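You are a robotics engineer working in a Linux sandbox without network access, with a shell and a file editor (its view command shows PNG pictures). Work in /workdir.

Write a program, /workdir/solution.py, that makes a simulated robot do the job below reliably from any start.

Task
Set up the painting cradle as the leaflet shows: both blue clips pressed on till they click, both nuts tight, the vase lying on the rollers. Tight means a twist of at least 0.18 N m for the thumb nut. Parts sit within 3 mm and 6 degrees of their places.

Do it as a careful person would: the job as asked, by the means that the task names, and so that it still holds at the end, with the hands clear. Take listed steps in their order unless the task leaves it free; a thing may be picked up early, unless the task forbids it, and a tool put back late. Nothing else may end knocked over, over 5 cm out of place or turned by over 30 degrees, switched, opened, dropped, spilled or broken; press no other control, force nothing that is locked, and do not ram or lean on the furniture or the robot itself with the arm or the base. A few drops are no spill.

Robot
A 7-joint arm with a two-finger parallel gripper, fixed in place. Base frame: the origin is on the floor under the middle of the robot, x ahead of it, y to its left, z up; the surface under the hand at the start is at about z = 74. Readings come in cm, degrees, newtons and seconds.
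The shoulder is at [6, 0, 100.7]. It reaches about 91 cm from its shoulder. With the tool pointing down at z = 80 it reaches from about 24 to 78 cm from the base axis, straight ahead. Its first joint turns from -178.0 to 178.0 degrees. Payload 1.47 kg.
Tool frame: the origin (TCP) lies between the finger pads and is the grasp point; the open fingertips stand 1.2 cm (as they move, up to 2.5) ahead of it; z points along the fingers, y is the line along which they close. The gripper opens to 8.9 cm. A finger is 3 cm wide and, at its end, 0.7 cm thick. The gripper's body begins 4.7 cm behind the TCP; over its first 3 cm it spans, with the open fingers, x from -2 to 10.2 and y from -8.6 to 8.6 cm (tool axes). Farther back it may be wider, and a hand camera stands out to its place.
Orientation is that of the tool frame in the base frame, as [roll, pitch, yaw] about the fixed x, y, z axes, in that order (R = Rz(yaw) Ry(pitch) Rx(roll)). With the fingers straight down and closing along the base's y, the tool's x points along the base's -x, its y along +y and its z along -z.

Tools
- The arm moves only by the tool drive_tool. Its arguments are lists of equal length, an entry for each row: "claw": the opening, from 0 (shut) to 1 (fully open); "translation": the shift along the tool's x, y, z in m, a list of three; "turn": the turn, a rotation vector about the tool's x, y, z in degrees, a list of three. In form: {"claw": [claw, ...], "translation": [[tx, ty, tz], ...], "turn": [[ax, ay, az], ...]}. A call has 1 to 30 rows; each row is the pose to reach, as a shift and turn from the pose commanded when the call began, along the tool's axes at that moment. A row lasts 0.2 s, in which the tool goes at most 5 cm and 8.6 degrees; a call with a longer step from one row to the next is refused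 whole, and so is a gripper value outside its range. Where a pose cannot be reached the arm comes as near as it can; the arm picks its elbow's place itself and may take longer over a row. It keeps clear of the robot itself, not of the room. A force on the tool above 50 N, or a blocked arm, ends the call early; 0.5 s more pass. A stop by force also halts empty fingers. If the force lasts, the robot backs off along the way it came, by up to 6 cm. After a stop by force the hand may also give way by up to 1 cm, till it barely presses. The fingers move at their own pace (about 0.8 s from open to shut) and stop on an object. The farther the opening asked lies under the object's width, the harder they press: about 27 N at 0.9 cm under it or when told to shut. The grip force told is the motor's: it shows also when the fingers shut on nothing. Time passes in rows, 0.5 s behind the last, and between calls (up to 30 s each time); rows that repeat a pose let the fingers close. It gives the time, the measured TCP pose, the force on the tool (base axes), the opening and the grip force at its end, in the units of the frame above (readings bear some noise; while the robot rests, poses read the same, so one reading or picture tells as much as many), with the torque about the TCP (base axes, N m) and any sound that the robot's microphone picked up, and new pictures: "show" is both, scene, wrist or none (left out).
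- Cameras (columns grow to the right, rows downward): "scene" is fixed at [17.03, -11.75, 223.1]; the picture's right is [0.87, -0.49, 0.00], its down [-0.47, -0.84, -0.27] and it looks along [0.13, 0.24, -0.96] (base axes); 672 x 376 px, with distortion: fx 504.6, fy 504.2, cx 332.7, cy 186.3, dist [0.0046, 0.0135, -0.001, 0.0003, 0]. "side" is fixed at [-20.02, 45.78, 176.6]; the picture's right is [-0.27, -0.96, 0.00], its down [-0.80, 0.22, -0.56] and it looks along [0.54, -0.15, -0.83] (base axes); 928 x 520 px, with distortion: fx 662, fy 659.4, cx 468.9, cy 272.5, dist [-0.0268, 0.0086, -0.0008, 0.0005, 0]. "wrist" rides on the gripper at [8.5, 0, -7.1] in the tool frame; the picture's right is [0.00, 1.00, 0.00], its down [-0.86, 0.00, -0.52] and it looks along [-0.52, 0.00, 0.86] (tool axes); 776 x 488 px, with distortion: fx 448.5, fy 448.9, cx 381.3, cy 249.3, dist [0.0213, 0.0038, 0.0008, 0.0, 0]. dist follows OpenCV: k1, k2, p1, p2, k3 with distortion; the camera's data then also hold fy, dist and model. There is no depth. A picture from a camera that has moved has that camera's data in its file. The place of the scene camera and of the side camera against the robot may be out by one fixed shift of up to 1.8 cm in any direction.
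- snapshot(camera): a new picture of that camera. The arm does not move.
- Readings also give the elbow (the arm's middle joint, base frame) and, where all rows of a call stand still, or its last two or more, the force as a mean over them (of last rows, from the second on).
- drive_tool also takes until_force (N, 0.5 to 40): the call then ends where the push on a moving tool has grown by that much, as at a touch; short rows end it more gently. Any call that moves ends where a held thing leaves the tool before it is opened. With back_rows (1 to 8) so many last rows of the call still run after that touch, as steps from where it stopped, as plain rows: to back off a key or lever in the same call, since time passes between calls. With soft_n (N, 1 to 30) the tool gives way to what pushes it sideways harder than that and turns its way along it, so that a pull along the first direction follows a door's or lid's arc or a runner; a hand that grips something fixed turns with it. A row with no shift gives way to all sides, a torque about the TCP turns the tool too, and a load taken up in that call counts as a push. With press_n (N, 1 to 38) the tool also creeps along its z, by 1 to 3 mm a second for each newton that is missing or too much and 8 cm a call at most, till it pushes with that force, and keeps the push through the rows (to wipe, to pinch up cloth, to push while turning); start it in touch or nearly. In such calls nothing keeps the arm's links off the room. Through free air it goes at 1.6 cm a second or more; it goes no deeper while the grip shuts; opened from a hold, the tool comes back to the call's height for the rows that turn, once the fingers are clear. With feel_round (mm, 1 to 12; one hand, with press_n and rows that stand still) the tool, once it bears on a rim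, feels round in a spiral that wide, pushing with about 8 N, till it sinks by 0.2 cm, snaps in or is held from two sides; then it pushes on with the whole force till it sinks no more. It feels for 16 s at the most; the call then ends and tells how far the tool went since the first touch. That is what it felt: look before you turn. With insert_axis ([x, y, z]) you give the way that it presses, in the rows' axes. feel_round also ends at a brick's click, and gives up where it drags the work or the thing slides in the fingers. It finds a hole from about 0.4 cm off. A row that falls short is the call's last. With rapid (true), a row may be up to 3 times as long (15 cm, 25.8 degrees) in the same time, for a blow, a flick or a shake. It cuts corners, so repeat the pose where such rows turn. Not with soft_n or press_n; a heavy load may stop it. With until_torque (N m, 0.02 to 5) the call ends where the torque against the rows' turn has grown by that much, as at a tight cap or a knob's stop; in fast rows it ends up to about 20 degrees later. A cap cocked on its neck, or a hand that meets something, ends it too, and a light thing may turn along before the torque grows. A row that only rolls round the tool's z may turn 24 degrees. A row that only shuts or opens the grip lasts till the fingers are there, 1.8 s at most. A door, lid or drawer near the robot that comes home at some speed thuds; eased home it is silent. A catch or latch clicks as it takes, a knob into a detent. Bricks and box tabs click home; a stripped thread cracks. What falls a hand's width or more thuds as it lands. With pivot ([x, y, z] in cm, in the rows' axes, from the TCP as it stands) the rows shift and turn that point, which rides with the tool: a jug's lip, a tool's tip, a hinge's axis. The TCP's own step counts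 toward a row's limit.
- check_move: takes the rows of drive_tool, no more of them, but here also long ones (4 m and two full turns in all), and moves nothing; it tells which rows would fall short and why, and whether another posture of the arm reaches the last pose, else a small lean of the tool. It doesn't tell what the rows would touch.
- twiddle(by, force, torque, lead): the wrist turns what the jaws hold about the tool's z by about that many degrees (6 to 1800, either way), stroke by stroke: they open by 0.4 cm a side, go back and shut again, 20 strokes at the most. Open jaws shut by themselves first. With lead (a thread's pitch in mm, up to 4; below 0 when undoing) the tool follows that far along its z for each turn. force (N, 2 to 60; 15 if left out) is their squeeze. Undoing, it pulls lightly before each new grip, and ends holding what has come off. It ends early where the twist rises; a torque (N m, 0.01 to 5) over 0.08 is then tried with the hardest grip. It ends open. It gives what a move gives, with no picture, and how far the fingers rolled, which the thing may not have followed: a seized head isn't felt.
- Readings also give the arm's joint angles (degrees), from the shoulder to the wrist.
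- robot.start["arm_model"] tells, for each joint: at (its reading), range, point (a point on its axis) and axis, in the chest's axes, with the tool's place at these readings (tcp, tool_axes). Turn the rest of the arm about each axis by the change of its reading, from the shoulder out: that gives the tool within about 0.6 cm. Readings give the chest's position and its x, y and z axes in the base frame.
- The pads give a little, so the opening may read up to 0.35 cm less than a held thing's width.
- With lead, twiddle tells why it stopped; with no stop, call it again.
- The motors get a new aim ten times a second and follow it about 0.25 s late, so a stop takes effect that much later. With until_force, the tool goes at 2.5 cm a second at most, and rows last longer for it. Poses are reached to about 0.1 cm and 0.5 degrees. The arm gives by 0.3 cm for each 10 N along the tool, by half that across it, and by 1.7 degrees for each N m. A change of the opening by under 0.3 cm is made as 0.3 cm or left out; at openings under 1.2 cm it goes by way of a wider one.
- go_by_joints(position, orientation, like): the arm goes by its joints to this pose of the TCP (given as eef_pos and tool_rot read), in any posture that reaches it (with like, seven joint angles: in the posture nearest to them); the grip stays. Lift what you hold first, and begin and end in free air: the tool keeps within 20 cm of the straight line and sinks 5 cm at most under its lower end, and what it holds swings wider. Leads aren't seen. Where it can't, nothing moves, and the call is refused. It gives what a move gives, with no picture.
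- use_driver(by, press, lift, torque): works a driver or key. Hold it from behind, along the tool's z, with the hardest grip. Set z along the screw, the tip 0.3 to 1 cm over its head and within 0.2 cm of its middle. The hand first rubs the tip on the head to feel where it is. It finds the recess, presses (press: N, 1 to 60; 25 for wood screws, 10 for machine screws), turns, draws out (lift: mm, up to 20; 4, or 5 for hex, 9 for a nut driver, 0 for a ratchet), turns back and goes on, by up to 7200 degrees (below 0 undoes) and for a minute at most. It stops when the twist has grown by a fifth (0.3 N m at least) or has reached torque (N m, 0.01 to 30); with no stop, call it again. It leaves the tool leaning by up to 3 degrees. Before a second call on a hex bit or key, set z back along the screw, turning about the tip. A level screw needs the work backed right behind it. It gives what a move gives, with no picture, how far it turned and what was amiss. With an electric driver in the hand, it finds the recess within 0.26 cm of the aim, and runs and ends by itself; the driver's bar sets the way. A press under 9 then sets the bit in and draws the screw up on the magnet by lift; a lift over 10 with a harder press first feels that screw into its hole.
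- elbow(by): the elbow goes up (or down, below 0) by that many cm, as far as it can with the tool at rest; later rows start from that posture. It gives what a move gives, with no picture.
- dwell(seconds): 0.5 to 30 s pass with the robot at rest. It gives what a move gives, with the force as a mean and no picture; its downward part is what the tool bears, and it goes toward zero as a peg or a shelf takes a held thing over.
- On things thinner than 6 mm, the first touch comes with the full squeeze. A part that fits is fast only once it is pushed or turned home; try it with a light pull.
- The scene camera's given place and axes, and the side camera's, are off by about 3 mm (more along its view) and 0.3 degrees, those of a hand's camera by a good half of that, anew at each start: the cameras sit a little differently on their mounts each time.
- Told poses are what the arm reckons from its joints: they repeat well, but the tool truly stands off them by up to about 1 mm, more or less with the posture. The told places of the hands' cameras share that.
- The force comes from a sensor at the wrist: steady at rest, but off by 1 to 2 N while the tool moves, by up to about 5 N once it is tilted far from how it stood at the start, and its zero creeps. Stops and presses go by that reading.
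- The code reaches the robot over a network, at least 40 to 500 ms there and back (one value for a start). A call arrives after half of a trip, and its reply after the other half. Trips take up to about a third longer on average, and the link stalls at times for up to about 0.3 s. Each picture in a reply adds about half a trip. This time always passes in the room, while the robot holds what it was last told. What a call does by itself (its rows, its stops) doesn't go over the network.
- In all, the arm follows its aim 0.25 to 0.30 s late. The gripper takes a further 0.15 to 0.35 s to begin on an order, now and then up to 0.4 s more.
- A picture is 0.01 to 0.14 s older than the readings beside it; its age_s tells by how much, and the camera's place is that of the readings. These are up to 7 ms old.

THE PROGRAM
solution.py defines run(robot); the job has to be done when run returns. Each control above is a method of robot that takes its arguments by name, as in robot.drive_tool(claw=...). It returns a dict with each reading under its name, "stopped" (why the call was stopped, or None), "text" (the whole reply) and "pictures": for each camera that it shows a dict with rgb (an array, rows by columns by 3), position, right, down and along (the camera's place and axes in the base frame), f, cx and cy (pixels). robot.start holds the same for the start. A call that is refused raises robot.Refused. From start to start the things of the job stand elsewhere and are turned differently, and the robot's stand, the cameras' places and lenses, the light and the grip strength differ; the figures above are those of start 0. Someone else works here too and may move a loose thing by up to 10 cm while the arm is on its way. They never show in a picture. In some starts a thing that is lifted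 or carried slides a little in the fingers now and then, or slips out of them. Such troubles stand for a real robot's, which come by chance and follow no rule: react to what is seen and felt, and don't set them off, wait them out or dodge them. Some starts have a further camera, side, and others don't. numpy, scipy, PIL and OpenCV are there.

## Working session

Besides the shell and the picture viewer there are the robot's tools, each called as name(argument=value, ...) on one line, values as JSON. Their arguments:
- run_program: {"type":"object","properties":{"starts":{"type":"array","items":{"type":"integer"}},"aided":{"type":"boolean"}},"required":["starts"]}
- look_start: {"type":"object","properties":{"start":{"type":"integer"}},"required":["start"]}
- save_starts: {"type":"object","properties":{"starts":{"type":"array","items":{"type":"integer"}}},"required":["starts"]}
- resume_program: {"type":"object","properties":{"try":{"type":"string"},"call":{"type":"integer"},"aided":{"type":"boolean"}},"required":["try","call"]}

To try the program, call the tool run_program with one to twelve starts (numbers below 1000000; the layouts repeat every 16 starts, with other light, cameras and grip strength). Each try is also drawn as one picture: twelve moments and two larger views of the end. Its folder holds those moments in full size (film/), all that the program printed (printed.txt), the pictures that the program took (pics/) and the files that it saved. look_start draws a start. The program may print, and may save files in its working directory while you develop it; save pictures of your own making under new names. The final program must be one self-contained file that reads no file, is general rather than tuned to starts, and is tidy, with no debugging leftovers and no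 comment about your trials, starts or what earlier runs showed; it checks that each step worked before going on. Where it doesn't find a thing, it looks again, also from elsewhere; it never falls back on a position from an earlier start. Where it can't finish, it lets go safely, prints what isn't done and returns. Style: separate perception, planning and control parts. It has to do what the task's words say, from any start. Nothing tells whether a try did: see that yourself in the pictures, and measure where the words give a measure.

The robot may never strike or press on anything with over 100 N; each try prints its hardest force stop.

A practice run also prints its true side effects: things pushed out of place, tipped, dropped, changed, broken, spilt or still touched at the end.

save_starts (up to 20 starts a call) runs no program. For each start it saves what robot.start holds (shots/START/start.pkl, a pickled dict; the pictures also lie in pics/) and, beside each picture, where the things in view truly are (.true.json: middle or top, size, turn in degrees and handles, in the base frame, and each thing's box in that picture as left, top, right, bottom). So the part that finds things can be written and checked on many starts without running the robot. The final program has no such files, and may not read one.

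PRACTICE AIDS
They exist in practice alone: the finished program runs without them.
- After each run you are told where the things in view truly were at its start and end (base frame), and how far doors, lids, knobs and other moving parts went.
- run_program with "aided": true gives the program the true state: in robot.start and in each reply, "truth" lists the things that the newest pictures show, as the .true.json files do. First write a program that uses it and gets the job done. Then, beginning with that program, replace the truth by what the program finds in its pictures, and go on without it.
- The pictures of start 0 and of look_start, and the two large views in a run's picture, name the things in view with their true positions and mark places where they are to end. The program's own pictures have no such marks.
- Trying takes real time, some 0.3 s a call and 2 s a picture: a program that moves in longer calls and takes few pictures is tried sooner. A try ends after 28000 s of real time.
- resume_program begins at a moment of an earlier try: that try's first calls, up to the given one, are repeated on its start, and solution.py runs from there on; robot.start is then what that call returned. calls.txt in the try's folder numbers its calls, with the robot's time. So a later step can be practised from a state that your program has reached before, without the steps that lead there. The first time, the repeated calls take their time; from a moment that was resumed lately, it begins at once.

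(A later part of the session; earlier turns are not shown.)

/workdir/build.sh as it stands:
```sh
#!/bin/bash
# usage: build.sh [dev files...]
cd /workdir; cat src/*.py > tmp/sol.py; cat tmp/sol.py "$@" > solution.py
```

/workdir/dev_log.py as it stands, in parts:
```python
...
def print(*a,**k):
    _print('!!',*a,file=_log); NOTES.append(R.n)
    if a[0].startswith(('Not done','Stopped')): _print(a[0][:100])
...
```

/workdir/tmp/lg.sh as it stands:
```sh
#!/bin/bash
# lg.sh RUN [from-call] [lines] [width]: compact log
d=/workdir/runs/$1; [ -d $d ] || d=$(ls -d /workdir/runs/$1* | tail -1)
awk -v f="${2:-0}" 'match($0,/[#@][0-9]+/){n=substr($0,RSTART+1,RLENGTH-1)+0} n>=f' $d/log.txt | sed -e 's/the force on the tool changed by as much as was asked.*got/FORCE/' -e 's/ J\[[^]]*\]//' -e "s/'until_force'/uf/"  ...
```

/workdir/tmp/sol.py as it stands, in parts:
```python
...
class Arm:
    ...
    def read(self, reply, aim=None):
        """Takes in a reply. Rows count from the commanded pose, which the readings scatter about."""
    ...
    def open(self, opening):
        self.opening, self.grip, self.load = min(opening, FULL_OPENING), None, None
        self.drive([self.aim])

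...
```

```bash
cd /workdir; ls runs/037_start304 runs/037_start304/film; head -c 600 runs/037_start304/printed.txt; echo; head -8 runs/037_start304/calls.txt | cut -c1-250; grep -c . runs/037_start304/calls.txt; grep -i twiddle runs/037_start304/calls.txt | cut -c1-300
```

```text
runs/037_start304:
calls.txt
film
film.png
pics
printed.txt
solution.py

runs/037_start304/film:
00_0s.png
01_43s.png
02_69s.png
03_123s.png
04_155s.png
05_217s.png
06_271s.png
07_388s.png
08_489s.png
09_767s.png
10_943s.png
11_1079s.png
keeper clip: the part has left the fingers
rest pillar: the part has left the fingers
The cradle is set up.

1 1.5 s drive_tool
2 7.5 s drive_tool
3 7.7 s snapshot
4 9.6 s drive_tool
5 9.8 s snapshot
6 12.7 s drive_tool
7 12.9 s snapshot
8 16.2 s drive_tool
333
272 703.1 s twiddle
273 766.7 s twiddle
274 791.7 s twiddle
289 882.2 s twiddle
290 943.4 s twiddle
291 979.1 s twiddle
```

View /workdir/runs/037_start305/film.png

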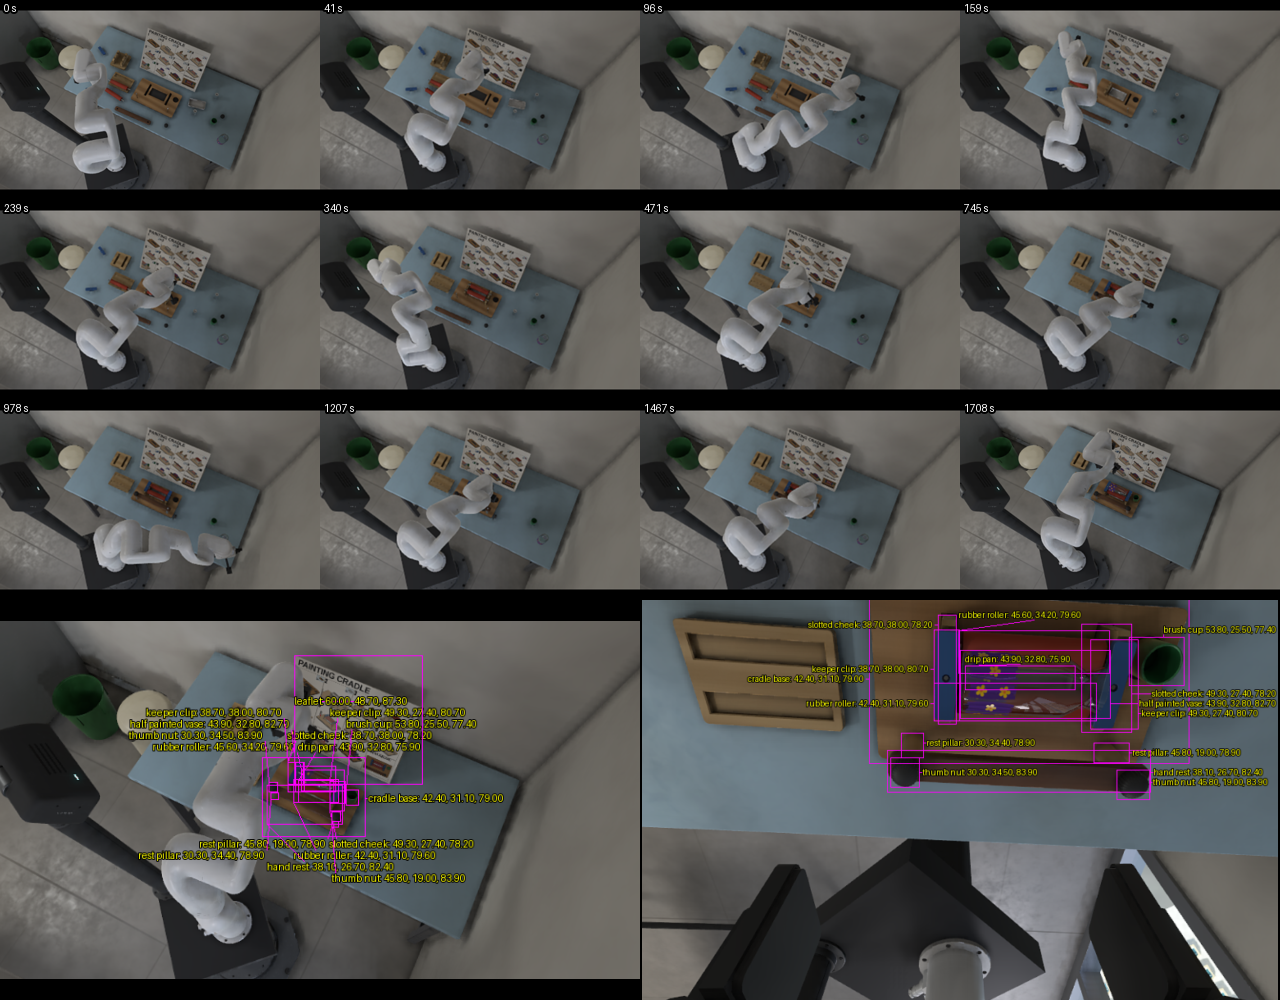

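```bash
cd /workdir/tmp; cat > chk.py <<'E'
# stdin: lines "start: base x y yaw; pan x y z yaw; ..." with short names
import sys,numpy as np
P={'pan':[(0,2.2,75.9,0)],'cheek':[(s*7.5,2.2,78.2,0) for s in(-1,1)],'roller':[(0,2.2+s*2.2,79.6,0) for s in(-1,1)],
'clip':[(s*7.5,2.2,80.7,0) for s in(-1,1)],'pillar':[(s*11,-6.2,78.9,None) for s in(-1,1)],'rest':[(0,-6.2,82.4,0)],
'nut':[(s*11,-6.2,83.9,None) for s in(-1,1)],'cup':[(12.1,4,77.4,None)],'vase':[(0,2.2,82.77,90)]}
for line in sys.stdin:
    if ':' not in line: continue
    name,rest=line.split(':'); items=[i.split() for i in rest.split(';')]
    bx,by,a=map(float,items[0][1:]); c,s=np.cos(np.radians(a)),np.sin(np.radians(a)); worst=(0,''); wa=(0,''); seen=set()
    for k,*v in items[1:]:
        x,y,z,yaw=map(float,v); l=np.array([c*(x-bx)+s*(y-by),-s*(x-bx)+c*(y-by),z])
        d,i=min((np.linalg.norm(l-p[:3]),i) for i,p in enumerate(P[k])); seen.add((k,i)); worst=max(worst,(round(d*10,1),k))
        if P[k][i][3] is not None:
            m=360 if k=='vase' else 180; wa=max(wa,(abs((yaw-a-P[k][i][3]+m/2)%m-m/2),k))
    print(name,'places filled',len(seen),'of 14; worst mm',worst,'worst deg',wa)
E
python chk.py <<'E'
304: base 42.4 31.1 -45; pan 43.9 32.7 75.9 135; cheek 49.3 27.4 78.2 -45; roller 45.5 34.2 79.6 -45; pillar 30.2 34.5 78.9 0; cheek 38.6 38.0 78.2 -45; roller 42.4 31.2 79.6 -45; pillar 45.9 18.9 78.9 0; rest 38.0 26.8 82.4 -45; cup 53.8 25.5 77.4 0; vase 44.0 32.7 82.8 45; clip 49.3 27.4 80.7 -45; nut 45.8 19.0 83.9 0; clip 38.6 38.0 80.7 135; nut 30.2 34.5 83.9 0
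305: base 42.4 31.1 -45; pan 43.9 32.8 75.9 -45; cheek 49.3 27.4 78.2 -45; roller 45.6 34.2 79.6 -45; pillar 45.8 19.0 78.9 0; cheek 38.7 38.0 78.2 -45; roller 42.4 31.1 79.6 135; pillar 30.3 34.4 78.9 0; rest 38.1 26.7 82.4 135; cup 53.8 25.5 77.4 0; vase 43.9 32.8 82.7 45; clip 49.3 27.4 80.7 -45; nut 30.3 34.5 83.9 0; clip 38.7 38.0 80.7 135; nut 45.8 19.0 83.9 0
306: base 47 22 -90; pan 49.3 22.0 75.9 90; cheek 49.1 14.5 78.2 90; roller 51.4 22.1 79.6 -90; pillar 40.8 11.1 78.9 0; cheek 49.2 29.5 78.2 -90; roller 47.0 22.0 79.6 -90; pillar 40.9 33.0 78.9 0; rest 40.8 22.0 82.4 -90; cup 51.1 9.9 77.4 0; vase 49.2 22.0 82.8 -2; clip 49.2 29.5 80.7 -90; nut 40.8 33.0 83.9 0; clip 49.1 14.5 80.7 90; nut 40.8 11.0 83.9 0
307: base 31.7 43.0 133; pan 30.1 41.5 75.9 -47; cheek 24.9 47.0 78.2 -47; roller 31.7 43.0 79.6 -47; pillar 43.6 39.2 78.9 0; cheek 35.2 36.0 78.2 133; roller 28.4 40.0 79.6 -47; pillar 28.7 55.2 78.9 0; rest 36.3 47.3 82.4 133; cup 20.6 49.1 77.4 0; vase 30.1 41.4 82.7 44; clip 35.2 36.0 80.7 133; nut 28.7 55.3 83.9 0; clip 24.9 47.0 80.7 133; nut 43.7 39.2 83.9 0
308: base 47 -3 -90; pan 49.3 -3.0 75.9 90; cheek 49.2 4.5 78.2 -89; roller 47.0 -3.0 79.6 -90; pillar 40.8 -14.1 78.9 0; cheek 49.2 -10.6 78.2 -90; roller 51.4 -3.0 79.6 -90; pillar 40.8 7.9 78.9 0; rest 40.8 -3.1 82.4 90; cup 51.1 -15.1 77.4 0; vase 49.2 -3.0 82.8 179; clip 49.2 4.5 80.7 91; nut 40.8 -14.0 83.9 0; clip 49.2 -10.6 80.7 90; nut 40.8 8.0 83.9 0
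309: base 46 27.6 -45; pan 47.6 29.2 75.9 -45; cheek 42.2 34.5 78.2 -45; roller 46.0 27.5 79.6 -45; pillar 33.8 30.9 78.9 0; cheek 52.8 23.8 78.2 -45; roller 49.1 30.6 79.6 -45; pillar 49.3 15.4 78.9 0; rest 41.6 23.1 82.4 -45; cup 57.4 21.9 77.4 0; vase 47.5 29.0 82.8 45; clip 52.8 23.8 80.7 -45; nut 33.8 31.0 83.9 0; clip 42.2 34.5 80.7 135; nut 49.4 15.4 83.9 0
E
```

```text
304 places filled 14 of 14; worst mm (np.float64(1.3), 'cup') worst deg (0.0, 'vase')
305 places filled 14 of 14; worst mm (np.float64(1.7), 'vase') worst deg (0.0, 'vase')
306 places filled 14 of 14; worst mm (np.float64(1.0), 'roller') worst deg (2.0, 'vase')
307 places filled 14 of 14; worst mm (np.float64(1.4), 'pillar') worst deg (179.0, 'vase')
308 places filled 14 of 14; worst mm (np.float64(1.0), 'rest') worst deg (179.0, 'vase')
309 places filled 14 of 14; worst mm (np.float64(1.7), 'vase') worst deg (0.0, 'vase')
```

View /workdir/runs/037_start308/film.png

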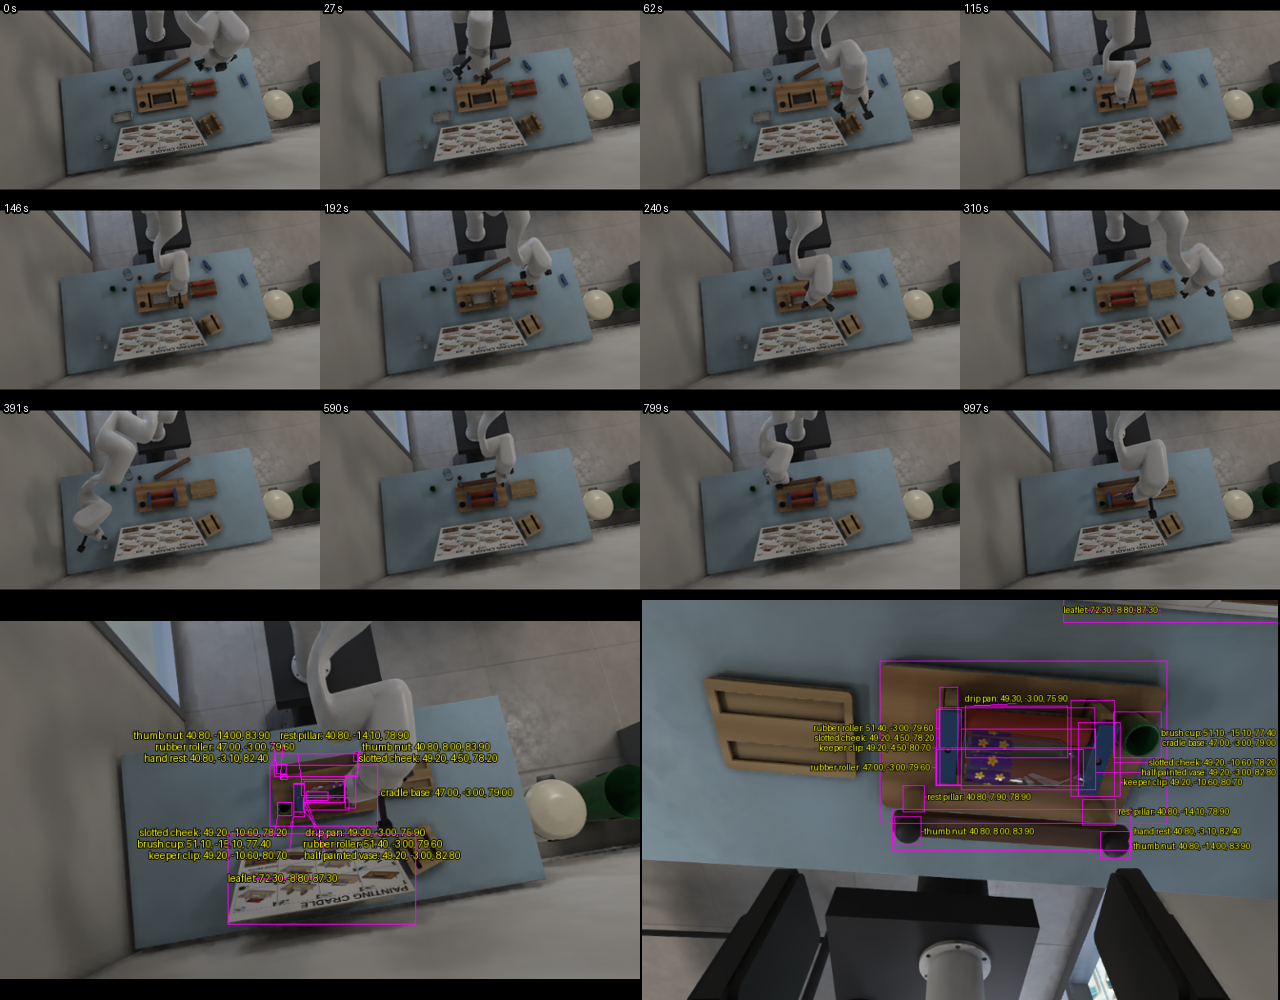

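```bash
cd /workdir/tmp; sed -i "s/m=360 if k=='vase' else 180/m=180/; s/round(d\*10,1)/round(float(d)*10,1)/" chk.py; cat > ends.py <<'E'
import sys,glob,cv2,numpy as np
ims=[]
for d in sorted(sum((glob.glob('/workdir/runs/'+p+'*') for p in sys.argv[1:]),[])):
    im=cv2.imread(d+'/film.png'); c=im[600:900,780:1280].copy(); cv2.putText(c,d.split('start')[-1],(5,22),0,.8,(255,255,255),2); ims.append(c)
while len(ims)%3: ims.append(0*ims[0])
cv2.imwrite('/workdir/tmp/a.png',np.vstack([np.hstack(ims[i:i+3]) for i in range(0,len(ims),3)]))
E
python ends.py 037
```

```text
(no output)
```

View /workdir/tmp/a.png

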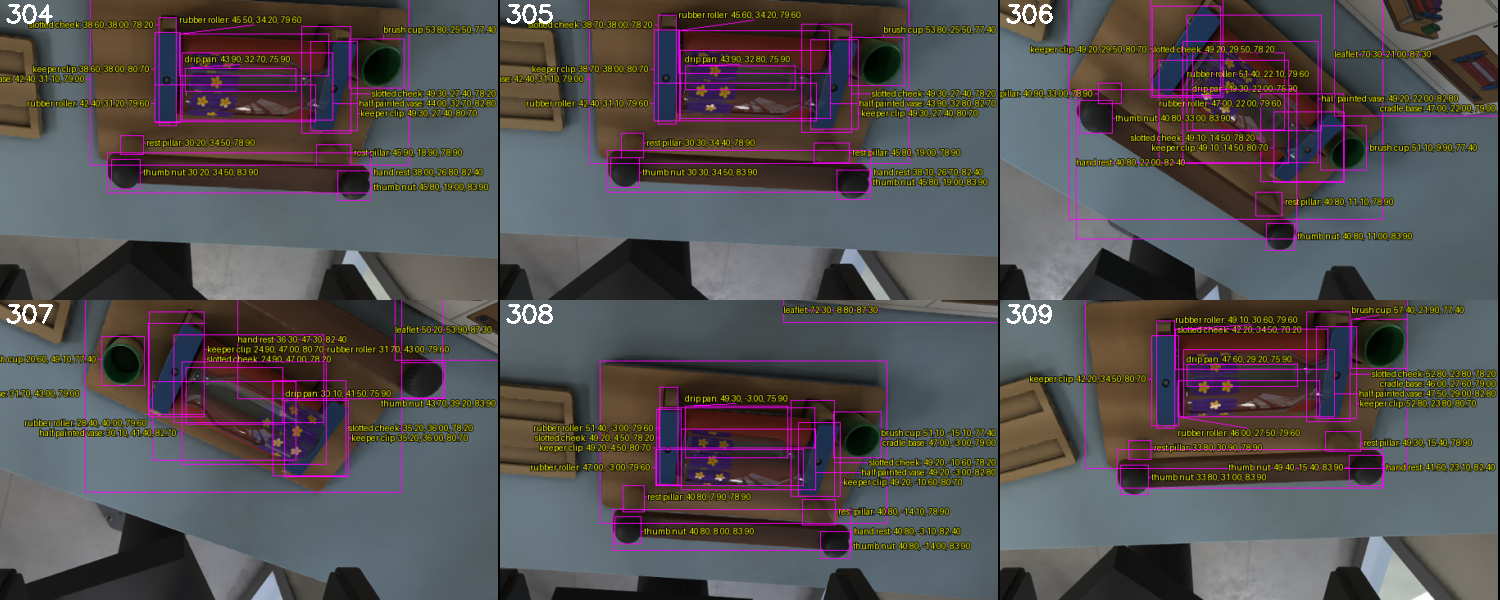

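run_program(starts=[310,311,312,313,314,315], aided=false)

```text
start 310: the program ran to its end; ended at 1137 s after 330 calls; force stops 0; side effects: none; picture: runs/038_start310/film.png
truly, at the start (base frame, cm): cradle base middle [37.7, 40.8, 79.0], turned 127.0 degrees; drip pan middle [62.9, 7.3, 74.9], turned 130.0 degrees; slotted cheek middle [21.7, 74.1, 78.0], turned -21.0 degrees; rubber roller middle [2.5, 55.6, 75.4], turned 159.0 degrees; rest pillar middle [69.6, 32.9, 76.9], turned -98.0 degrees; slotted cheek middle [27.3, 71.9, 78.0], turned -21.0 degrees; rubber roller middle [18.9, 59.9, 76.2], turned -46.0 degrees; rest pillar middle [54.4, 17.6, 76.9], turned -133.0 degrees; hand rest middle [18.4, 35.4, 74.6], turned -64.0 degrees; brush cup middle [32.1, 21.2, 76.4], turned 134.0 degrees; half painted vase middle [47.8, 13.9, 80.0], turned 77.0 degrees; keeper clip middle [6.8, 80.1, 74.9], turned -135.0 degrees; thumb nut middle [53.1, 25.7, 74.9], turned 49.0 degrees; keeper clip middle [5.6, 67.8, 74.9], turned -19.0 degrees; thumb nut middle [60.2, 22.9, 74.9], turned -146.0 degrees; leaflet middle [52.9, 55.8, 87.3], turned -45.0 degrees
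truly, at the end (base frame, cm): cradle base middle [37.7, 40.8, 79.0], turned 127.0 degrees; drip pan middle [35.9, 39.6, 75.9], turned 127.0 degrees; slotted cheek middle [40.5, 33.5, 78.2], turned -53.0 degrees; rubber roller middle [37.6, 40.8, 79.6], turned 127.0 degrees; rest pillar middle [35.9, 53.4, 78.9], turned -100.0 degrees; slotted cheek middle [31.3, 45.4, 78.2], turned -53.0 degrees; rubber roller middle [34.2, 38.1, 79.6], turned -53.0 degrees; rest pillar middle [49.2, 35.8, 78.9], turned -117.0 degrees; hand rest middle [42.5, 44.6, 82.4], turned -53.0 degrees; brush cup middle [27.1, 48.0, 77.4], turned -156.0 degrees; half painted vase middle [36.0, 39.4, 82.7], turned 37.0 degrees; keeper clip middle [31.3, 45.4, 80.7], turned -53.0 degrees; thumb nut middle [36.0, 53.3, 83.9], turned 47.0 degrees; keeper clip middle [40.5, 33.5, 80.7], turned -53.0 degrees; thumb nut middle [49.3, 35.8, 83.9], turned -176.0 degrees; leaflet middle [52.9, 55.8, 87.3], turned -45.0 degrees
keeper clip: the keeper clip does not show where it was
The cradle is set up.

start 311: the program ran to its end; ended at 1414 s after 390 calls; force stops 0; side effects: none; picture: runs/038_start311/film.png
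truly, at the start (base frame, cm): cradle base middle [47.0, 2.0, 79.0], turned -90.0 degrees; drip pan middle [35.7, -23.9, 74.9], turned -8.0 degrees; slotted cheek middle [61.0, 35.0, 78.0], turned -90.0 degrees; rubber roller middle [50.5, 50.0, 75.4], turned -20.0 degrees; rest pillar middle [27.6, -7.9, 76.9], turned 134.0 degrees; slotted cheek middle [61.0, 29.0, 78.0], turned -90.0 degrees; rubber roller middle [48.0, 30.9, 76.2], turned -109.0 degrees; rest pillar middle [56.1, -37.6, 76.9], turned -28.0 degrees; hand rest middle [32.8, 3.8, 74.6], turned -89.0 degrees; brush cup middle [73.7, -28.5, 76.4], turned 8.0 degrees; half painted vase middle [52.0, -22.2, 80.0], turned -5.0 degrees; keeper clip middle [30.8, 22.4, 74.9], turned 14.0 degrees; thumb nut middle [46.4, -34.7, 74.9], turned 12.0 degrees; keeper clip middle [63.0, 44.5, 74.9], turned -10.0 degrees; thumb nut middle [32.7, -37.1, 74.9], turned -161.0 degrees; roller holder middle [45.3, 31.8, 74.7], turned -109.0 degrees
truly, at the end (base frame, cm): cradle base middle [47.0, 2.0, 79.0], turned -90.0 degrees; drip pan middle [49.2, 2.2, 75.9], turned -90.0 degrees; slotted cheek middle [49.2, 9.6, 78.2], turned -90.0 degrees; rubber roller middle [47.0, 2.0, 79.6], turned 90.0 degrees; rest pillar middle [40.7, -9.0, 78.9], turned 158.0 degrees; slotted cheek middle [49.1, -5.5, 78.2], turned -90.0 degrees; rubber roller middle [51.4, 2.0, 79.6], turned -90.0 degrees; rest pillar middle [40.9, 13.0, 78.9], turned 50.0 degrees; hand rest middle [40.8, 2.1, 82.4], turned -90.0 degrees; brush cup middle [50.9, -10.0, 77.4], turned -50.0 degrees; half painted vase middle [49.2, 2.1, 82.7], turned 180.0 degrees; keeper clip middle [49.1, -5.5, 80.7], turned -90.0 degrees; thumb nut middle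 [40.8, 13.0, 83.9], turned -114.0 degrees; keeper clip middle [49.2, 9.6, 80.7], turned -90.0 degrees; thumb nut middle [40.8, -9.0, 83.9], turned 141.0 degrees; leaflet middle [68.3, 3.2, 87.3], turned -87.0 degrees
drip pan: the part has left the fingers
keeper clip: the keeper clip does not go into its place
brush cup: the part has left the fingers
The cradle is set up.

start 312: the program ran to its end; ended at 2544 s after 930 calls; force stops 0; side effects: none; picture: runs/038_start312/film.png
truly, at the start (base frame, cm): cradle base middle [38.9, 34.7, 79.0], turned -45.0 degrees; drip pan middle [57.3, 20.4, 74.9], turned -56.0 degrees; slotted cheek middle [25.4, 67.1, 78.0], turned -44.0 degrees; rubber roller middle [-1.9, 64.6, 75.4], turned -131.0 degrees; rest pillar middle [28.4, 18.8, 76.9], turned -140.0 degrees; slotted cheek middle [29.8, 62.9, 78.0], turned -44.0 degrees; rubber roller middle [11.5, 41.0, 75.4], turned 146.0 degrees; rest pillar middle [52.9, 37.1, 76.9], turned -92.0 degrees; hand rest middle [29.8, 25.0, 74.6], turned -41.0 degrees; brush cup middle [73.6, 8.8, 76.4], turned -173.0 degrees; half painted vase middle [72.9, 24.4, 80.0], turned 174.0 degrees; keeper clip middle [13.4, 71.0, 74.9], turned -53.0 degrees; thumb nut middle [46.3, 9.4, 74.9], turned 149.0 degrees; keeper clip middle [24.0, 78.3, 74.9], turned 19.0 degrees; thumb nut middle [48.0, 15.8, 74.9], turned -174.0 degrees; roller holder middle [19.8, 53.0, 74.7], turned -45.0 degrees
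truly, at the end (base frame, cm): cradle base middle [38.9, 34.7, 79.0], turned -45.0 degrees; drip pan middle [40.3, 36.2, 75.9], turned -45.0 degrees; slotted cheek middle [45.7, 30.9, 78.2], turned -45.0 degrees; rubber roller middle [38.8, 34.7, 79.6], turned -45.0 degrees; rest pillar middle [28.4, 18.8, 76.9], turned -140.0 degrees; slotted cheek middle [35.1, 41.5, 78.2], turned -45.0 degrees; rubber roller middle [41.9, 37.8, 79.6], turned 135.0 degrees; rest pillar middle [52.9, 37.1, 76.9], turned -92.0 degrees; hand rest middle [29.8, 25.0, 74.6], turned -41.0 degrees; brush cup middle [73.6, 8.8, 76.4], turned -173.0 degrees; half painted vase middle [72.9, 24.4, 80.0], turned 174.0 degrees; keeper clip middle [35.1, 41.5, 80.7], turned -45.0 degrees; thumb nut middle [46.3, 9.4, 74.9], turned 149.0 degrees; keeper clip middle [37.0, 79.6, 74.9], turned 13.0 degrees; thumb nut middle [48.0, 15.8, 74.9], turned -174.0 degrees; roller holder middle [19.8, 53.0, 74.7], turned -45.0 degrees
keeper clip: the fingers did not close on the part
keeper clip: the hand does not get at the keeper clip
keeper clip: the hand does not get at the keeper clip
keeper clip: the hand does not get at the keeper clip
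keeper clip: the hand does not get at the keeper clip
keeper clip: the hand does not get at the keeper clip
keeper clip: the hand does not get at the keeper clip
keeper clip: the hand does not get at the keeper clip
keeper clip: the hand does not get at the keeper clip
keeper clip: the hand does not get at the keeper clip
keeper clip: the hand does not get at the keeper clip
keeper clip: the hand does not get at the keeper clip
keeper clip: the hand does not get at the keeper clip
Stopped: the keeper clip could not be fitted
Not done: keeper clip, rest pillar, rest pillar, hand rest, thumb nut, thumb nut, brush cup, vase

start 313: the program ran to its end; ended at 1017 s after 333 calls; force stops 0; side effects: none; picture: runs/038_start313/film.png
truly, at the start (base frame, cm): cradle base middle [53.0, 27.6, 79.0], turned -45.0 degrees; drip pan middle [64.9, 7.0, 74.9], turned -148.0 degrees; slotted cheek middle [37.5, 64.6, 78.0], turned -39.0 degrees; rubber roller middle [18.4, 67.9, 75.4], turned -131.0 degrees; rest pillar middle [73.9, 17.2, 76.9], turned -111.0 degrees; slotted cheek middle [42.2, 60.9, 78.0], turned -39.0 degrees; rubber roller middle [35.3, 45.9, 76.2], turned -72.0 degrees; rest pillar middle [51.1, 3.6, 76.9], turned -35.0 degrees; hand rest middle [44.9, 16.1, 74.6], turned -44.0 degrees; brush cup middle [70.7, 1.1, 76.4], turned 28.0 degrees; half painted vase middle [79.2, -5.3, 80.0], turned -90.0 degrees; keeper clip middle [10.3, 48.5, 74.9], turned 147.0 degrees; thumb nut middle [38.8, 11.7, 74.9], turned 171.0 degrees; keeper clip middle [27.0, 30.8, 74.9], turned 12.0 degrees; thumb nut middle [81.3, 17.0, 74.9], turned 30.0 degrees
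truly, at the end (base frame, cm): cradle base middle [53.0, 27.6, 79.0], turned -45.0 degrees; drip pan middle [54.4, 29.1, 75.9], turned 135.0 degrees; slotted cheek middle [59.9, 23.8, 78.2], turned -45.0 degrees; rubber roller middle [56.1, 30.7, 79.6], turned 135.0 degrees; rest pillar middle [40.9, 30.9, 78.9], turned -81.0 degrees; slotted cheek middle [49.3, 34.4, 78.2], turned -45.0 degrees; rubber roller middle [53.0, 27.6, 79.6], turned -45.0 degrees; rest pillar middle [56.5, 15.4, 78.9], turned -29.0 degrees; hand rest middle [48.6, 23.2, 82.4], turned -45.0 degrees; brush cup middle [64.4, 21.9, 77.4], turned 4.0 degrees; half painted vase middle [54.7, 29.1, 82.7], turned -135.0 degrees; keeper clip middle [49.3, 34.4, 80.7], turned 136.0 degrees; thumb nut middle [40.9, 31.0, 83.9], turned -96.0 degrees; keeper clip middle [59.9, 23.8, 80.7], turned -45.0 degrees; thumb nut middle [56.4, 15.4, 83.9], turned 45.0 degrees; leaflet middle [69.3, 44.1, 87.3], turned -42.0 degrees
The cradle is set up.

start 314: the program ran to its end; ended at 1201 s after 343 calls; force stops 0; side effects: none; picture: runs/038_start314/film.png
truly, at the start (base frame, cm): cradle base middle [49.1, -2.1, 79.0], turned 86.0 degrees; drip pan middle [34.9, -35.0, 74.9], turned 85.0 degrees; slotted cheek middle [62.6, 28.3, 78.0], turned -89.0 degrees; rubber roller middle [43.7, 23.5, 76.2], turned -90.0 degrees; rest pillar middle [44.4, -47.9, 76.9], turned -177.0 degrees; slotted cheek middle [62.6, 22.3, 78.0], turned -89.0 degrees; rubber roller middle [34.9, 22.5, 75.4], turned -80.0 degrees; rest pillar middle [33.1, -17.3, 76.9], turned -120.0 degrees; hand rest middle [32.9, -0.9, 74.6], turned -99.0 degrees; brush cup middle [45.8, -24.2, 76.4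], turned 94.0 degrees; half painted vase middle [48.3, -36.0, 80.0], turned 143.0 degrees; keeper clip middle [49.6, 38.8, 74.9], turned -48.0 degrees; thumb nut middle [35.7, -24.6, 74.9], turned -96.0 degrees; keeper clip middle [35.2, 42.0, 74.9], turned 30.0 degrees; thumb nut middle [56.5, -34.9, 74.9], turned 21.0 degrees; leaflet middle [71.9, -3.0, 87.3], turned -90.0 degrees
truly, at the end (base frame, cm): cradle base middle [49.1, -2.1, 79.0], turned 86.0 degrees; drip pan middle [46.9, -2.0, 75.9], turned 86.0 degrees; slotted cheek middle [47.5, 5.5, 78.2], turned -94.0 degrees; rubber roller middle [44.7, -1.8, 79.6], turned -94.0 degrees; rest pillar middle [54.5, -13.6, 78.9], turned -170.0 degrees; slotted cheek middle [46.3, -9.5, 78.2], turned -94.0 degrees; rubber roller middle [49.1, -2.1, 79.6], turned -94.0 degrees; rest pillar middle [56.1, 8.4, 78.9], turned -75.0 degrees; hand rest middle [55.2, -2.6, 82.4], turned -94.0 degrees; brush cup middle [46.0, 10.3, 77.4], turned -168.0 degrees; half painted vase middle [46.9, -2.0, 82.7], turned 176.0 degrees; keeper clip middle [46.3, -9.5, 80.7], turned -94.0 degrees; thumb nut middle [56.1, 8.4, 83.9], turned -68.0 degrees; keeper clip middle [47.5, 5.5, 80.7], turned 86.0 degrees; thumb nut middle [54.5, -13.5, 83.9], turned 1.0 degrees; leaflet middle [71.9, -3.0, 87.3], turned -90.0 degrees
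rubber roller: the rubber roller does not show where it was
The cradle is set up.

start 315: the program ran to its end; ended at 978 s after 304 calls; force stops 0; side effects: none; picture: runs/038_start315/film.png
truly, at the start (base frame, cm): cradle base middle [42.4, 38.2, 79.0], turned -45.0 degrees; drip pan middle [67.5, -1.5, 74.9], turned 89.0 degrees; slotted cheek middle [31.8, 76.6, 78.0], turned -44.0 degrees; rubber roller middle [14.0, 47.9, 75.4], turned 78.0 degrees; rest pillar middle [80.6, 25.0, 76.9], turned -6.0 degrees; slotted cheek middle [36.1, 72.5, 78.0], turned -44.0 degrees; rubber roller middle [26.7, 59.5, 76.2], turned -43.0 degrees; rest pillar middle [51.8, 12.1, 76.9], turned 114.0 degrees; hand rest middle [30.7, 29.6, 74.6], turned -52.0 degrees; brush cup middle [45.6, 15.5, 76.4], turned 49.0 degrees; half painted vase middle [84.5, 16.1, 80.0], turned 133.0 degrees; keeper clip middle [12.7, 64.3, 74.9], turned -47.0 degrees; thumb nut middle [58.1, 22.6, 74.9], turned -12.0 degrees; keeper clip middle [4.1, 57.1, 74.9], turned 16.0 degrees; thumb nut middle [55.8, 4.7, 74.9], turned 56.0 degrees; leaflet middle [59.2, 55.4, 87.3], turned -48.0 degrees
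truly, at the end (base frame, cm): cradle base middle [42.4, 38.2, 79.0], turned -45.0 degrees; drip pan middle [44.0, 39.7, 75.9], turned 135.0 degrees; slotted cheek middle [49.3, 34.5, 78.2], turned -45.0 degrees; rubber roller middle [42.5, 38.3, 79.6], turned 135.0 degrees; rest pillar middle [45.8, 26.1, 78.9], turned -72.0 degrees; slotted cheek middle [38.7, 45.1, 78.2], turned -45.0 degrees; rubber roller middle [45.6, 41.3, 79.6], turned -45.0 degrees; rest pillar middle [30.3, 41.6, 78.9], turned 162.0 degrees; hand rest middle [38.0, 33.7, 82.4], turned -45.0 degrees; brush cup middle [53.9, 32.5, 77.4], turned 2.0 degrees; half painted vase middle [44.1, 39.8, 82.8], turned 45.0 degrees; keeper clip middle [38.7, 45.1, 80.7], turned -45.0 degrees; thumb nut middle [30.3, 41.6, 83.9], turned 73.0 degrees; keeper clip middle [49.3, 34.5, 80.7], turned -45.0 degrees; thumb nut middle [45.8, 26.0, 83.9], turned -14.0 degrees; leaflet middle [59.2, 55.4, 87.3], turned -48.0 degrees
The cradle is set up.
```

View /workdir/runs/038_start312/film.png

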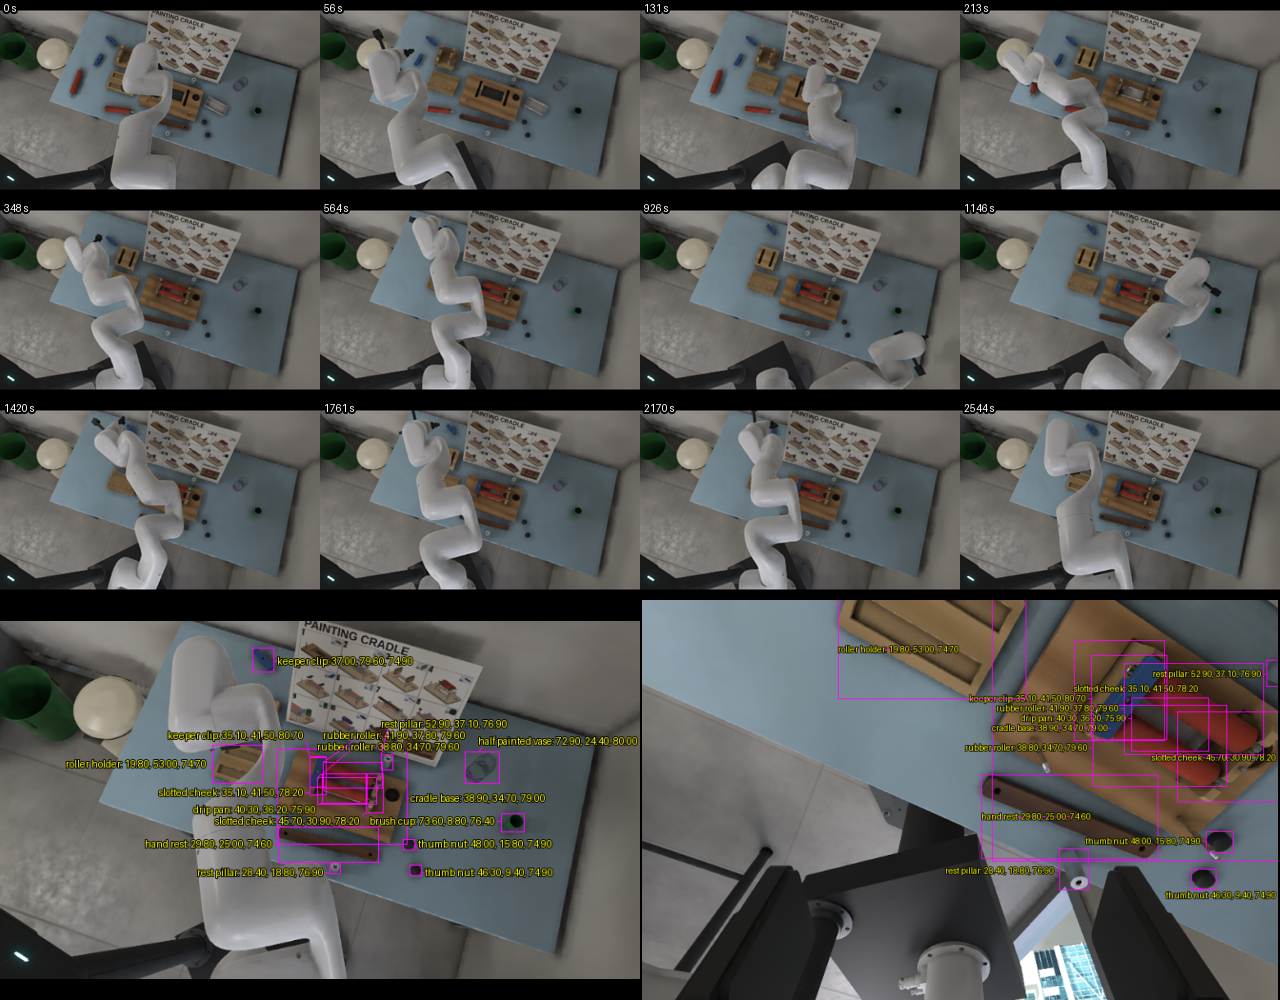

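```bash
cd /workdir; ls runs/038_start312/pics | wc -l; ls runs/038_start312/pics | head -4; python - <<'E'
import json,glob,re
import numpy as np
for f in sorted(glob.glob('/workdir/runs/038_start312/pics/*.json'))[:1]:
    print(open(f).read()[:400])
E
sed -n 150,260p runs/038_start312/calls.txt | awk '{printf "%s:%s:%s ", $1,$2,substr($4,1,2)}'
```

```text
798
000_scene.json
000_scene.png
000_side.json
000_side.png
{"position": [19.07, 10.33, 189.87], "right": [0.8942, -0.4478, 0.0], "down": [-0.4326, -0.8638, -0.2582], "along": [0.1156, 0.2309, -0.9661], "f": 479.1, "cx": 332.7, "cy": 186.3, "fy": 478.7, "dist": [0.0046, 0.0135, -0.001, 0.0003, 0], "model": "radial", "age_s": 0.045}
150:353.1:dr 151:357.1:dr 152:360.8:dr 153:361.0:sn 154:362.3:dr 155:366.2:dr 156:367.6:dr 157:371.2:dr 158:372.9:dr 159:374.9:dr 160:375.8:dr 161:380.0:dr 162:383.7:dr 163:383.9:sn 164:385.2:dr 165:390.1:dr 166:391.6:dr 167:393.1:dr 168:394.6:dr 169:396.5:dr 170:400.5:dr 171:400.7:sn 172:405.8:dr 173:406.0:sn 174:409.7:dr 175:409.9:sn 176:413.5:dr 177:413.7:sn 178:418.8:dr 179:420.4:el 180:420.6:sn 181:439.5:dr 182:443.8:dr 183:448.1:dr 184:452.2:dr 185:455.3:dr 186:456.6:dr 187:458.6:dr 188:464.1:dr 189:465.9:el 190:466.0:sn 191:470.3:dr 192:470.5:sn 193:474.8:dr 194:474.9:sn 195:478.6:dr 196:478.8:sn 197:481.5:dr 198:481.7:sn 199:501.4:dr 200:506.2:dr 201:510.3:dr 202:513.4:dr 203:514.7:dr 204:516.4:dr 205:521.0:dr 206:525.3:dr 207:525.5:sn 208:529.3:dr 209:532.6:dr 210:532.8:sn 211:538.6:dr 212:538.9:sn 213:542.7:dr 214:542.9:sn 215:545.6:dr 216:545.8:sn 217:564.0:dr 218:568.8:dr 219:573.0:dr 220:576.1:dr 221:577.4:dr 222:579.1:dr 223:583.9:dr 224:588.2:dr 225:588.4:sn 226:592.1:dr 227:595.4:dr 228:595.6:sn 229:601.3:dr 230:601.5:sn 231:605.3:dr 232:605.5:sn 233:608.2:dr 234:608.4:sn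 235:628.6:dr 236:632.7:dr 237:632.9:sn 238:637.0:dr 239:637.1:sn 240:641.0:dr 241:641.2:sn 242:644.9:dr 243:645.1:sn 244:647.7:dr 245:647.9:sn 246:669.2:dr 247:673.3:dr 248:673.5:sn 249:677.6:dr 250:677.8:sn 251:681.7:dr 252:681.9:sn 253:685.6:dr 254:685.8:sn 255:688.4:dr 256:688.6:sn 257:708.9:dr 258:713.0:dr 259:713.2:sn 260:717.3:dr 
```

```bash
cd /workdir; sed -n 80,200p dev_log.py; cat > dev_short.py <<'E'
TRIES = 5
E
./build.sh dev_log.py dev_short.py
```

```text
def _i(s,r):
    global J; _init(s,r); J=s
Job.__init__=_i
def _quiet(f,show):
    def g(*a,**k):
        q=QUIET[0]; QUIET[0]=True; t=_time.process_time(); r=f(*a,**k); QUIET[0]=q; log(f'    @{R.n} {f.__name__} {_time.process_time()-t:.0f}s',show(r,*a)); return r
    return g
def _tilt(p): return np.degrees(np.arccos(np.clip(p.pose[2,2],-1,1)))
find_fallen=_quiet(find_fallen,lambda r,*a: r and f'FOUND {r.kind.name} {r.middle} mytilt{_tilt(r):.0f} s{r.score:.2f} {"confirmed" if r.confirmed else ""} {versus(r)}')
review=_quiet(review,lambda r,w,v:[p.kind.name for p in w.lost])
_plan_step=plan_step
def plan_step(*a):
    t=_time.process_time(); r=_plan_step(*a); t=_time.process_time()-t
    if t>8: log(f'    @{R.n} plan_step took {t:.0f}s')
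    return r
_run=run
def run(robot):
    global R; R=Logged(robot); t=_time.process_time()
    try: _run(R)
    except Exception: log(traceback.format_exc()); _print(traceback.format_exc().splitlines()[-1][-100:])
    _print('notes',sorted(set(NOTES))[:20]); log('cpu',_time.process_time()-t)
```

run_program(starts=[312], aided=true)

```text
start 312: the program ran to its end; ended at 1021 s after 317 calls; force stops 0; side effects: none; picture: runs/039_start312/film.png
truly, at the start (base frame, cm): cradle base middle [38.9, 34.7, 79.0], turned -45.0 degrees; drip pan middle [57.3, 20.4, 74.9], turned -56.0 degrees; slotted cheek middle [25.4, 67.1, 78.0], turned -44.0 degrees; rubber roller middle [-1.9, 64.6, 75.4], turned -131.0 degrees; rest pillar middle [28.4, 18.8, 76.9], turned -140.0 degrees; slotted cheek middle [29.8, 62.9, 78.0], turned -44.0 degrees; rubber roller middle [11.5, 41.0, 75.4], turned 146.0 degrees; rest pillar middle [52.9, 37.1, 76.9], turned -92.0 degrees; hand rest middle [29.8, 25.0, 74.6], turned -41.0 degrees; brush cup middle [73.6, 8.8, 76.4], turned -173.0 degrees; half painted vase middle [72.9, 24.4, 80.0], turned 174.0 degrees; keeper clip middle [13.4, 71.0, 74.9], turned -53.0 degrees; thumb nut middle [46.3, 9.4, 74.9], turned 149.0 degrees; keeper clip middle [24.0, 78.3, 74.9], turned 19.0 degrees; thumb nut middle [48.0, 15.8, 74.9], turned -174.0 degrees; roller holder middle [19.8, 53.0, 74.7], turned -45.0 degrees
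truly, at the end (base frame, cm): cradle base middle [38.9, 34.7, 79.0], turned -45.0 degrees; drip pan middle [40.4, 36.2, 75.9], turned -45.0 degrees; slotted cheek middle [45.7, 30.9, 78.2], turned -45.0 degrees; rubber roller middle [38.8, 34.7, 79.6], turned -45.0 degrees; rest pillar middle [42.3, 22.5, 78.9], turned -176.0 degrees; slotted cheek middle [35.1, 41.5, 78.2], turned -45.0 degrees; rubber roller middle [42.0, 37.8, 79.6], turned 135.0 degrees; rest pillar middle [26.7, 38.0, 78.9], turned -62.0 degrees; hand rest middle [34.4, 30.2, 82.4], turned -45.0 degrees; brush cup middle [50.3, 28.9, 77.4], turned 151.0 degrees; half painted vase middle [40.4, 36.2, 82.7], turned 45.0 degrees; keeper clip middle [35.1, 41.5, 80.7], turned -44.0 degrees; thumb nut middle [42.3, 22.5, 83.9], turned 73.0 degrees; keeper clip middle [45.7, 30.9, 80.7], turned -45.0 degrees; thumb nut middle [26.7, 38.0, 83.9], turned -131.0 degrees; leaflet middle [56.5, 52.2, 87.3], turned -45.0 degrees
notes [168, 317]
```

```bash
cd /workdir; tmp/lg.sh 039_start312 158 52 175; ls runs/038_start312/pics | grep png | sed -n 58,90p | tr '\n' ' '
```

```text
  #158 d6  t359 p[33.74,40.13,88.98] r[179.8,-14.7,45.5] F[-0.5,0.3,0.6] w3.44 g0.0 
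  #159 d1  t360 p[33.8,40.15,90.28] r[179.9,-15.2,45.4] F[-0.2,0.0,0.0] w3.44 g0.1 
> take @159 keeper clip cost3.9 lean30/30 open4.6/3.4
  #160 d16  t365 p[31.36,60.23,90.49] r[-158.9,8.3,-21.2] F[-0.6,0.4,-0.6] w4.63 g0.1 
  #161 d15  t368 p[25.14,74.74,84.09] r[-180.0,29.8,-71.1] F[-0.5,0.5,-0.3] w4.63 g0.0 
    @162 sight keeper clip s0.92 n100 d[ 0.2   0.   -0.   -0.   -0.    0.36] err[ 0.01 -0.2   0.08] 0.3 tilt0
  #163 d2  t370 p[25.09,75.18,83.3] r[-180.0,29.8,-71.1] F[-0.4,0.5,-0.8] w4.63 g0.1 
  #164 d21 {uf: 8} t375 p[24.14,78.07,78.03] r[-179.7,30.0,-70.4] F[-0.7,0.3,-1.0] w4.63 g0.1 
  #165 d1  t376 p[24.14,78.07,78.05] r[179.9,30.4,-70.6] F[-0.5,0.2,-0.7] w1.63 g0.1 
  #166 d1  t378 p[24.14,78.07,78.05] r[179.9,30.4,-70.6] F[-0.6,0.3,-0.7] w1.32 g0.1 
  #167 d1  t379 p[24.14,78.07,78.05] r[179.9,30.4,-70.6] F[-0.6,0.2,-0.9] w4.63 g0.0 
  #168 d6  t381 p[24.93,74.76,84.05] r[-179.7,29.9,-71.2] F[-0.5,0.8,-0.7] w4.63 g0.0 
! take @168 Trouble: the fingers did not close on the part
!! keeper clip: the fingers did not close on the part
> search @168 keeper clip keeper clip
> look_for @168 keeper clip [23.8 78.1 75. ] keeper clip
  #169 d16  t385 p[23.1,69.97,91.56] r[-158.3,-2.6,-44.5] F[-0.4,0.2,0.4] w8.88 g0.1 
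    @170 NEWPLACE keeper clip [16.5, 77.4, 74.9] yaw11.0 tilt0
  #171 d21  t390 p[25.14,71.69,92.24] r[-158.2,-25.4,24.6] F[-0.7,0.7,-0.3] w8.88 g0.2 
  #173 d14  t394 p[23.08,74.61,93.07] r[-179.9,-30.8,77.0] F[-0.4,0.6,0.0] w8.88 g0.1 
  #175 d14  t398 p[19.92,72.97,92.26] r[158.1,-25.6,129.5] F[-0.7,0.4,-0.3] w8.88 g0.2 
  #177 d21  t403 p[20.91,70.6,91.54] r[158.1,-2.7,-161.5] F[-0.5,0.6,-0.9] w8.88 g0.0 
  #178 elbow 0 {'by': 30} t405 p[20.92,70.59,91.57] r[158.1,-2.7,-161.4] F[-0.6,0.9,-1.1] w8.88 g0.1 out of reach,approached as far as the arm can: row 1
    @179 review 0s ['keeper clip']
    @179 find_fallen 10s FOUND keeper clip [16.41 77.3  74.88] mytilt0 s0.89  err[-0.09 -0.1  -0.02] 0.2 tilt0
> take @179 keeper clip cost3.1 lean20/20 open4.6/3.4
  #180 d25  t422 p[16.88,75.08,84.37] r[-179.9,-19.9,101.3] F[-0.5,0.7,-0.5] w4.56 g0.0 
    @181 sight keeper clip s0.98 n158 d[-0.    0.04  0.   -0.   -0.    0.39] err[-0.1  -0.05 -0.02] 0.6 tilt0
  #182 d2  t424 p[16.75,75.42,83.47] r[-179.9,-20.0,101.8] F[-0.2,0.6,-0.7] w4.56 g0.1 
  #183 d21 {uf: 8} t429 p[16.4,77.48,77.83] r[180.0,-20.0,101.8] F[-0.5,0.4,-0.6] w4.56 g0.0 
    @184 sight keeper clip s0.95 n156 d[ 0.05 -0.01  0.   -0.   -0.   -0.25] err[-0.05 -0.06 -0.02] 0.4 tilt0
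  #185 d1  t431 p[16.4,77.48,77.83] r[180.0,-20.0,101.8] F[-0.5,0.5,-0.8] w1.96 g17.5 
    @186 take keeper clip s0.64 n69 d[-0.08 -0.03  0.    0.    0.    0.  ] err[-0.05 -0.08 -0.02] -0.2 tilt0
  #187 d7 {uf: 15} t433 p[16.4,77.5,80.89] r[180.0,-20.0,101.8] F[-0.1,0.3,-1.1] w1.96 g17.5 
> put @187 keeper clip cost3.1 lean20/20 open4.6/3.4
  #188 d23  t439 p[38.58,54.53,88.02] r[179.9,-19.9,72.0] F[-0.2,0.3,-0.5] w1.92 g18.2 
  #189 d22  t444 p[45.73,30.82,87.43] r[-180.0,-20.1,45.2] F[-0.3,0.2,0.1] w1.92 g16.9 
    @190 INHAND keeper clip off[ 0.04  0.15 -0.01] tilt0 
    @190 sight_base cradle base s0.93 n331 d[ 0.03  0.02  0.   -0.    0.   -0.01] err[-0.09 -0.12  0.13] 0.2 tilt0
  #191 d2  t445 p[45.73,30.82,87.42] r[-180.0,-20.1,45.2] F[-0.4,0.1,0.2] w1.92 g18.0 
  #192 d15 {uf: 8} t449 p[45.8,30.91,83.75] r[-180.0,-20.1,45.3] F[-0.2,0.6,0.8] w1.92 g17.2 stopped in row 15: FORCE
    @192 insert SHORT [-0.03  0.03  0.02] True
  #193 d1  t451 p[45.75,30.84,83.76] r[-180.0,-20.2,45.3] F[0.4,1.9,0.0] w1.92 g25.9 
  #194 d13 {uf: 35} t454 p[45.88,30.91,83.6] r[-179.8,-20.3,44.9] F[-7.8,-3.4,22.3] w1.92 g26.4 heard: snap
  #195 d1  t456 p[45.84,30.86,83.61] r[-179.8,-20.3,44.8] F[-0.1,0.4,0.2] w3.44 g0.1 
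  #196 d6  t458 p[44.17,29.12,89.08] r[180.0,-19.9,44.9] F[0.1,0.6,0.0] w3.44 g0.1 
  #197 d1  t459 p[44.12,29.18,90.25] r[-179.8,-20.4,44.9] F[-0.3,0.0,0.2] w3.44 g0.0 
> take @197 rest pillar cost0.5 lean0/0 open4.8/3.6
  #198 d16  t466 p[52.66,36.97,86.96] r[179.9,0.1,86.9] F[-0.1,0.2,-0.1] w4.84 g0.0 
    @199 sight rest pillar s0.93 n58 d[ 0.14  0.05  0.   -0.    0.    0.  ] err[-0.08 -0.11  0.08] -0.0 tilt0
  #200 d2  t468 p[52.79,36.95,85.99] r[179.9,0.1,86.9] F[0.0,0.0,-0.4] w4.84 g0.0 
  #201 d21 {uf: 8} t472 p[52.83,37.02,79.96] r[179.9,0.1,86.9] F[0.0,0.1,-0.2] w4.84 g0.1 
181_wrist.png 185_wrist.png 196_wrist.png 205_wrist.png 207_wrist.png 209_wrist.png 212_wrist.png 215_wrist.png 227_wrist.png 229_wrist.png 231_wrist.png 233_wrist.png 235_wrist.png 245_wrist.png 249_wrist.png 251_wrist.png 253_wrist.png 255_wrist.png 265_wrist.png 269_wrist.png 271_wrist.png 273_wrist.png 275_wrist.png 279_wrist.png 281_wrist.png 283_wrist.png 285_wrist.png 287_wrist.png 291_wrist.png 293_wrist.png 295_wrist.png 297_wrist.png 299_wrist.png 
```

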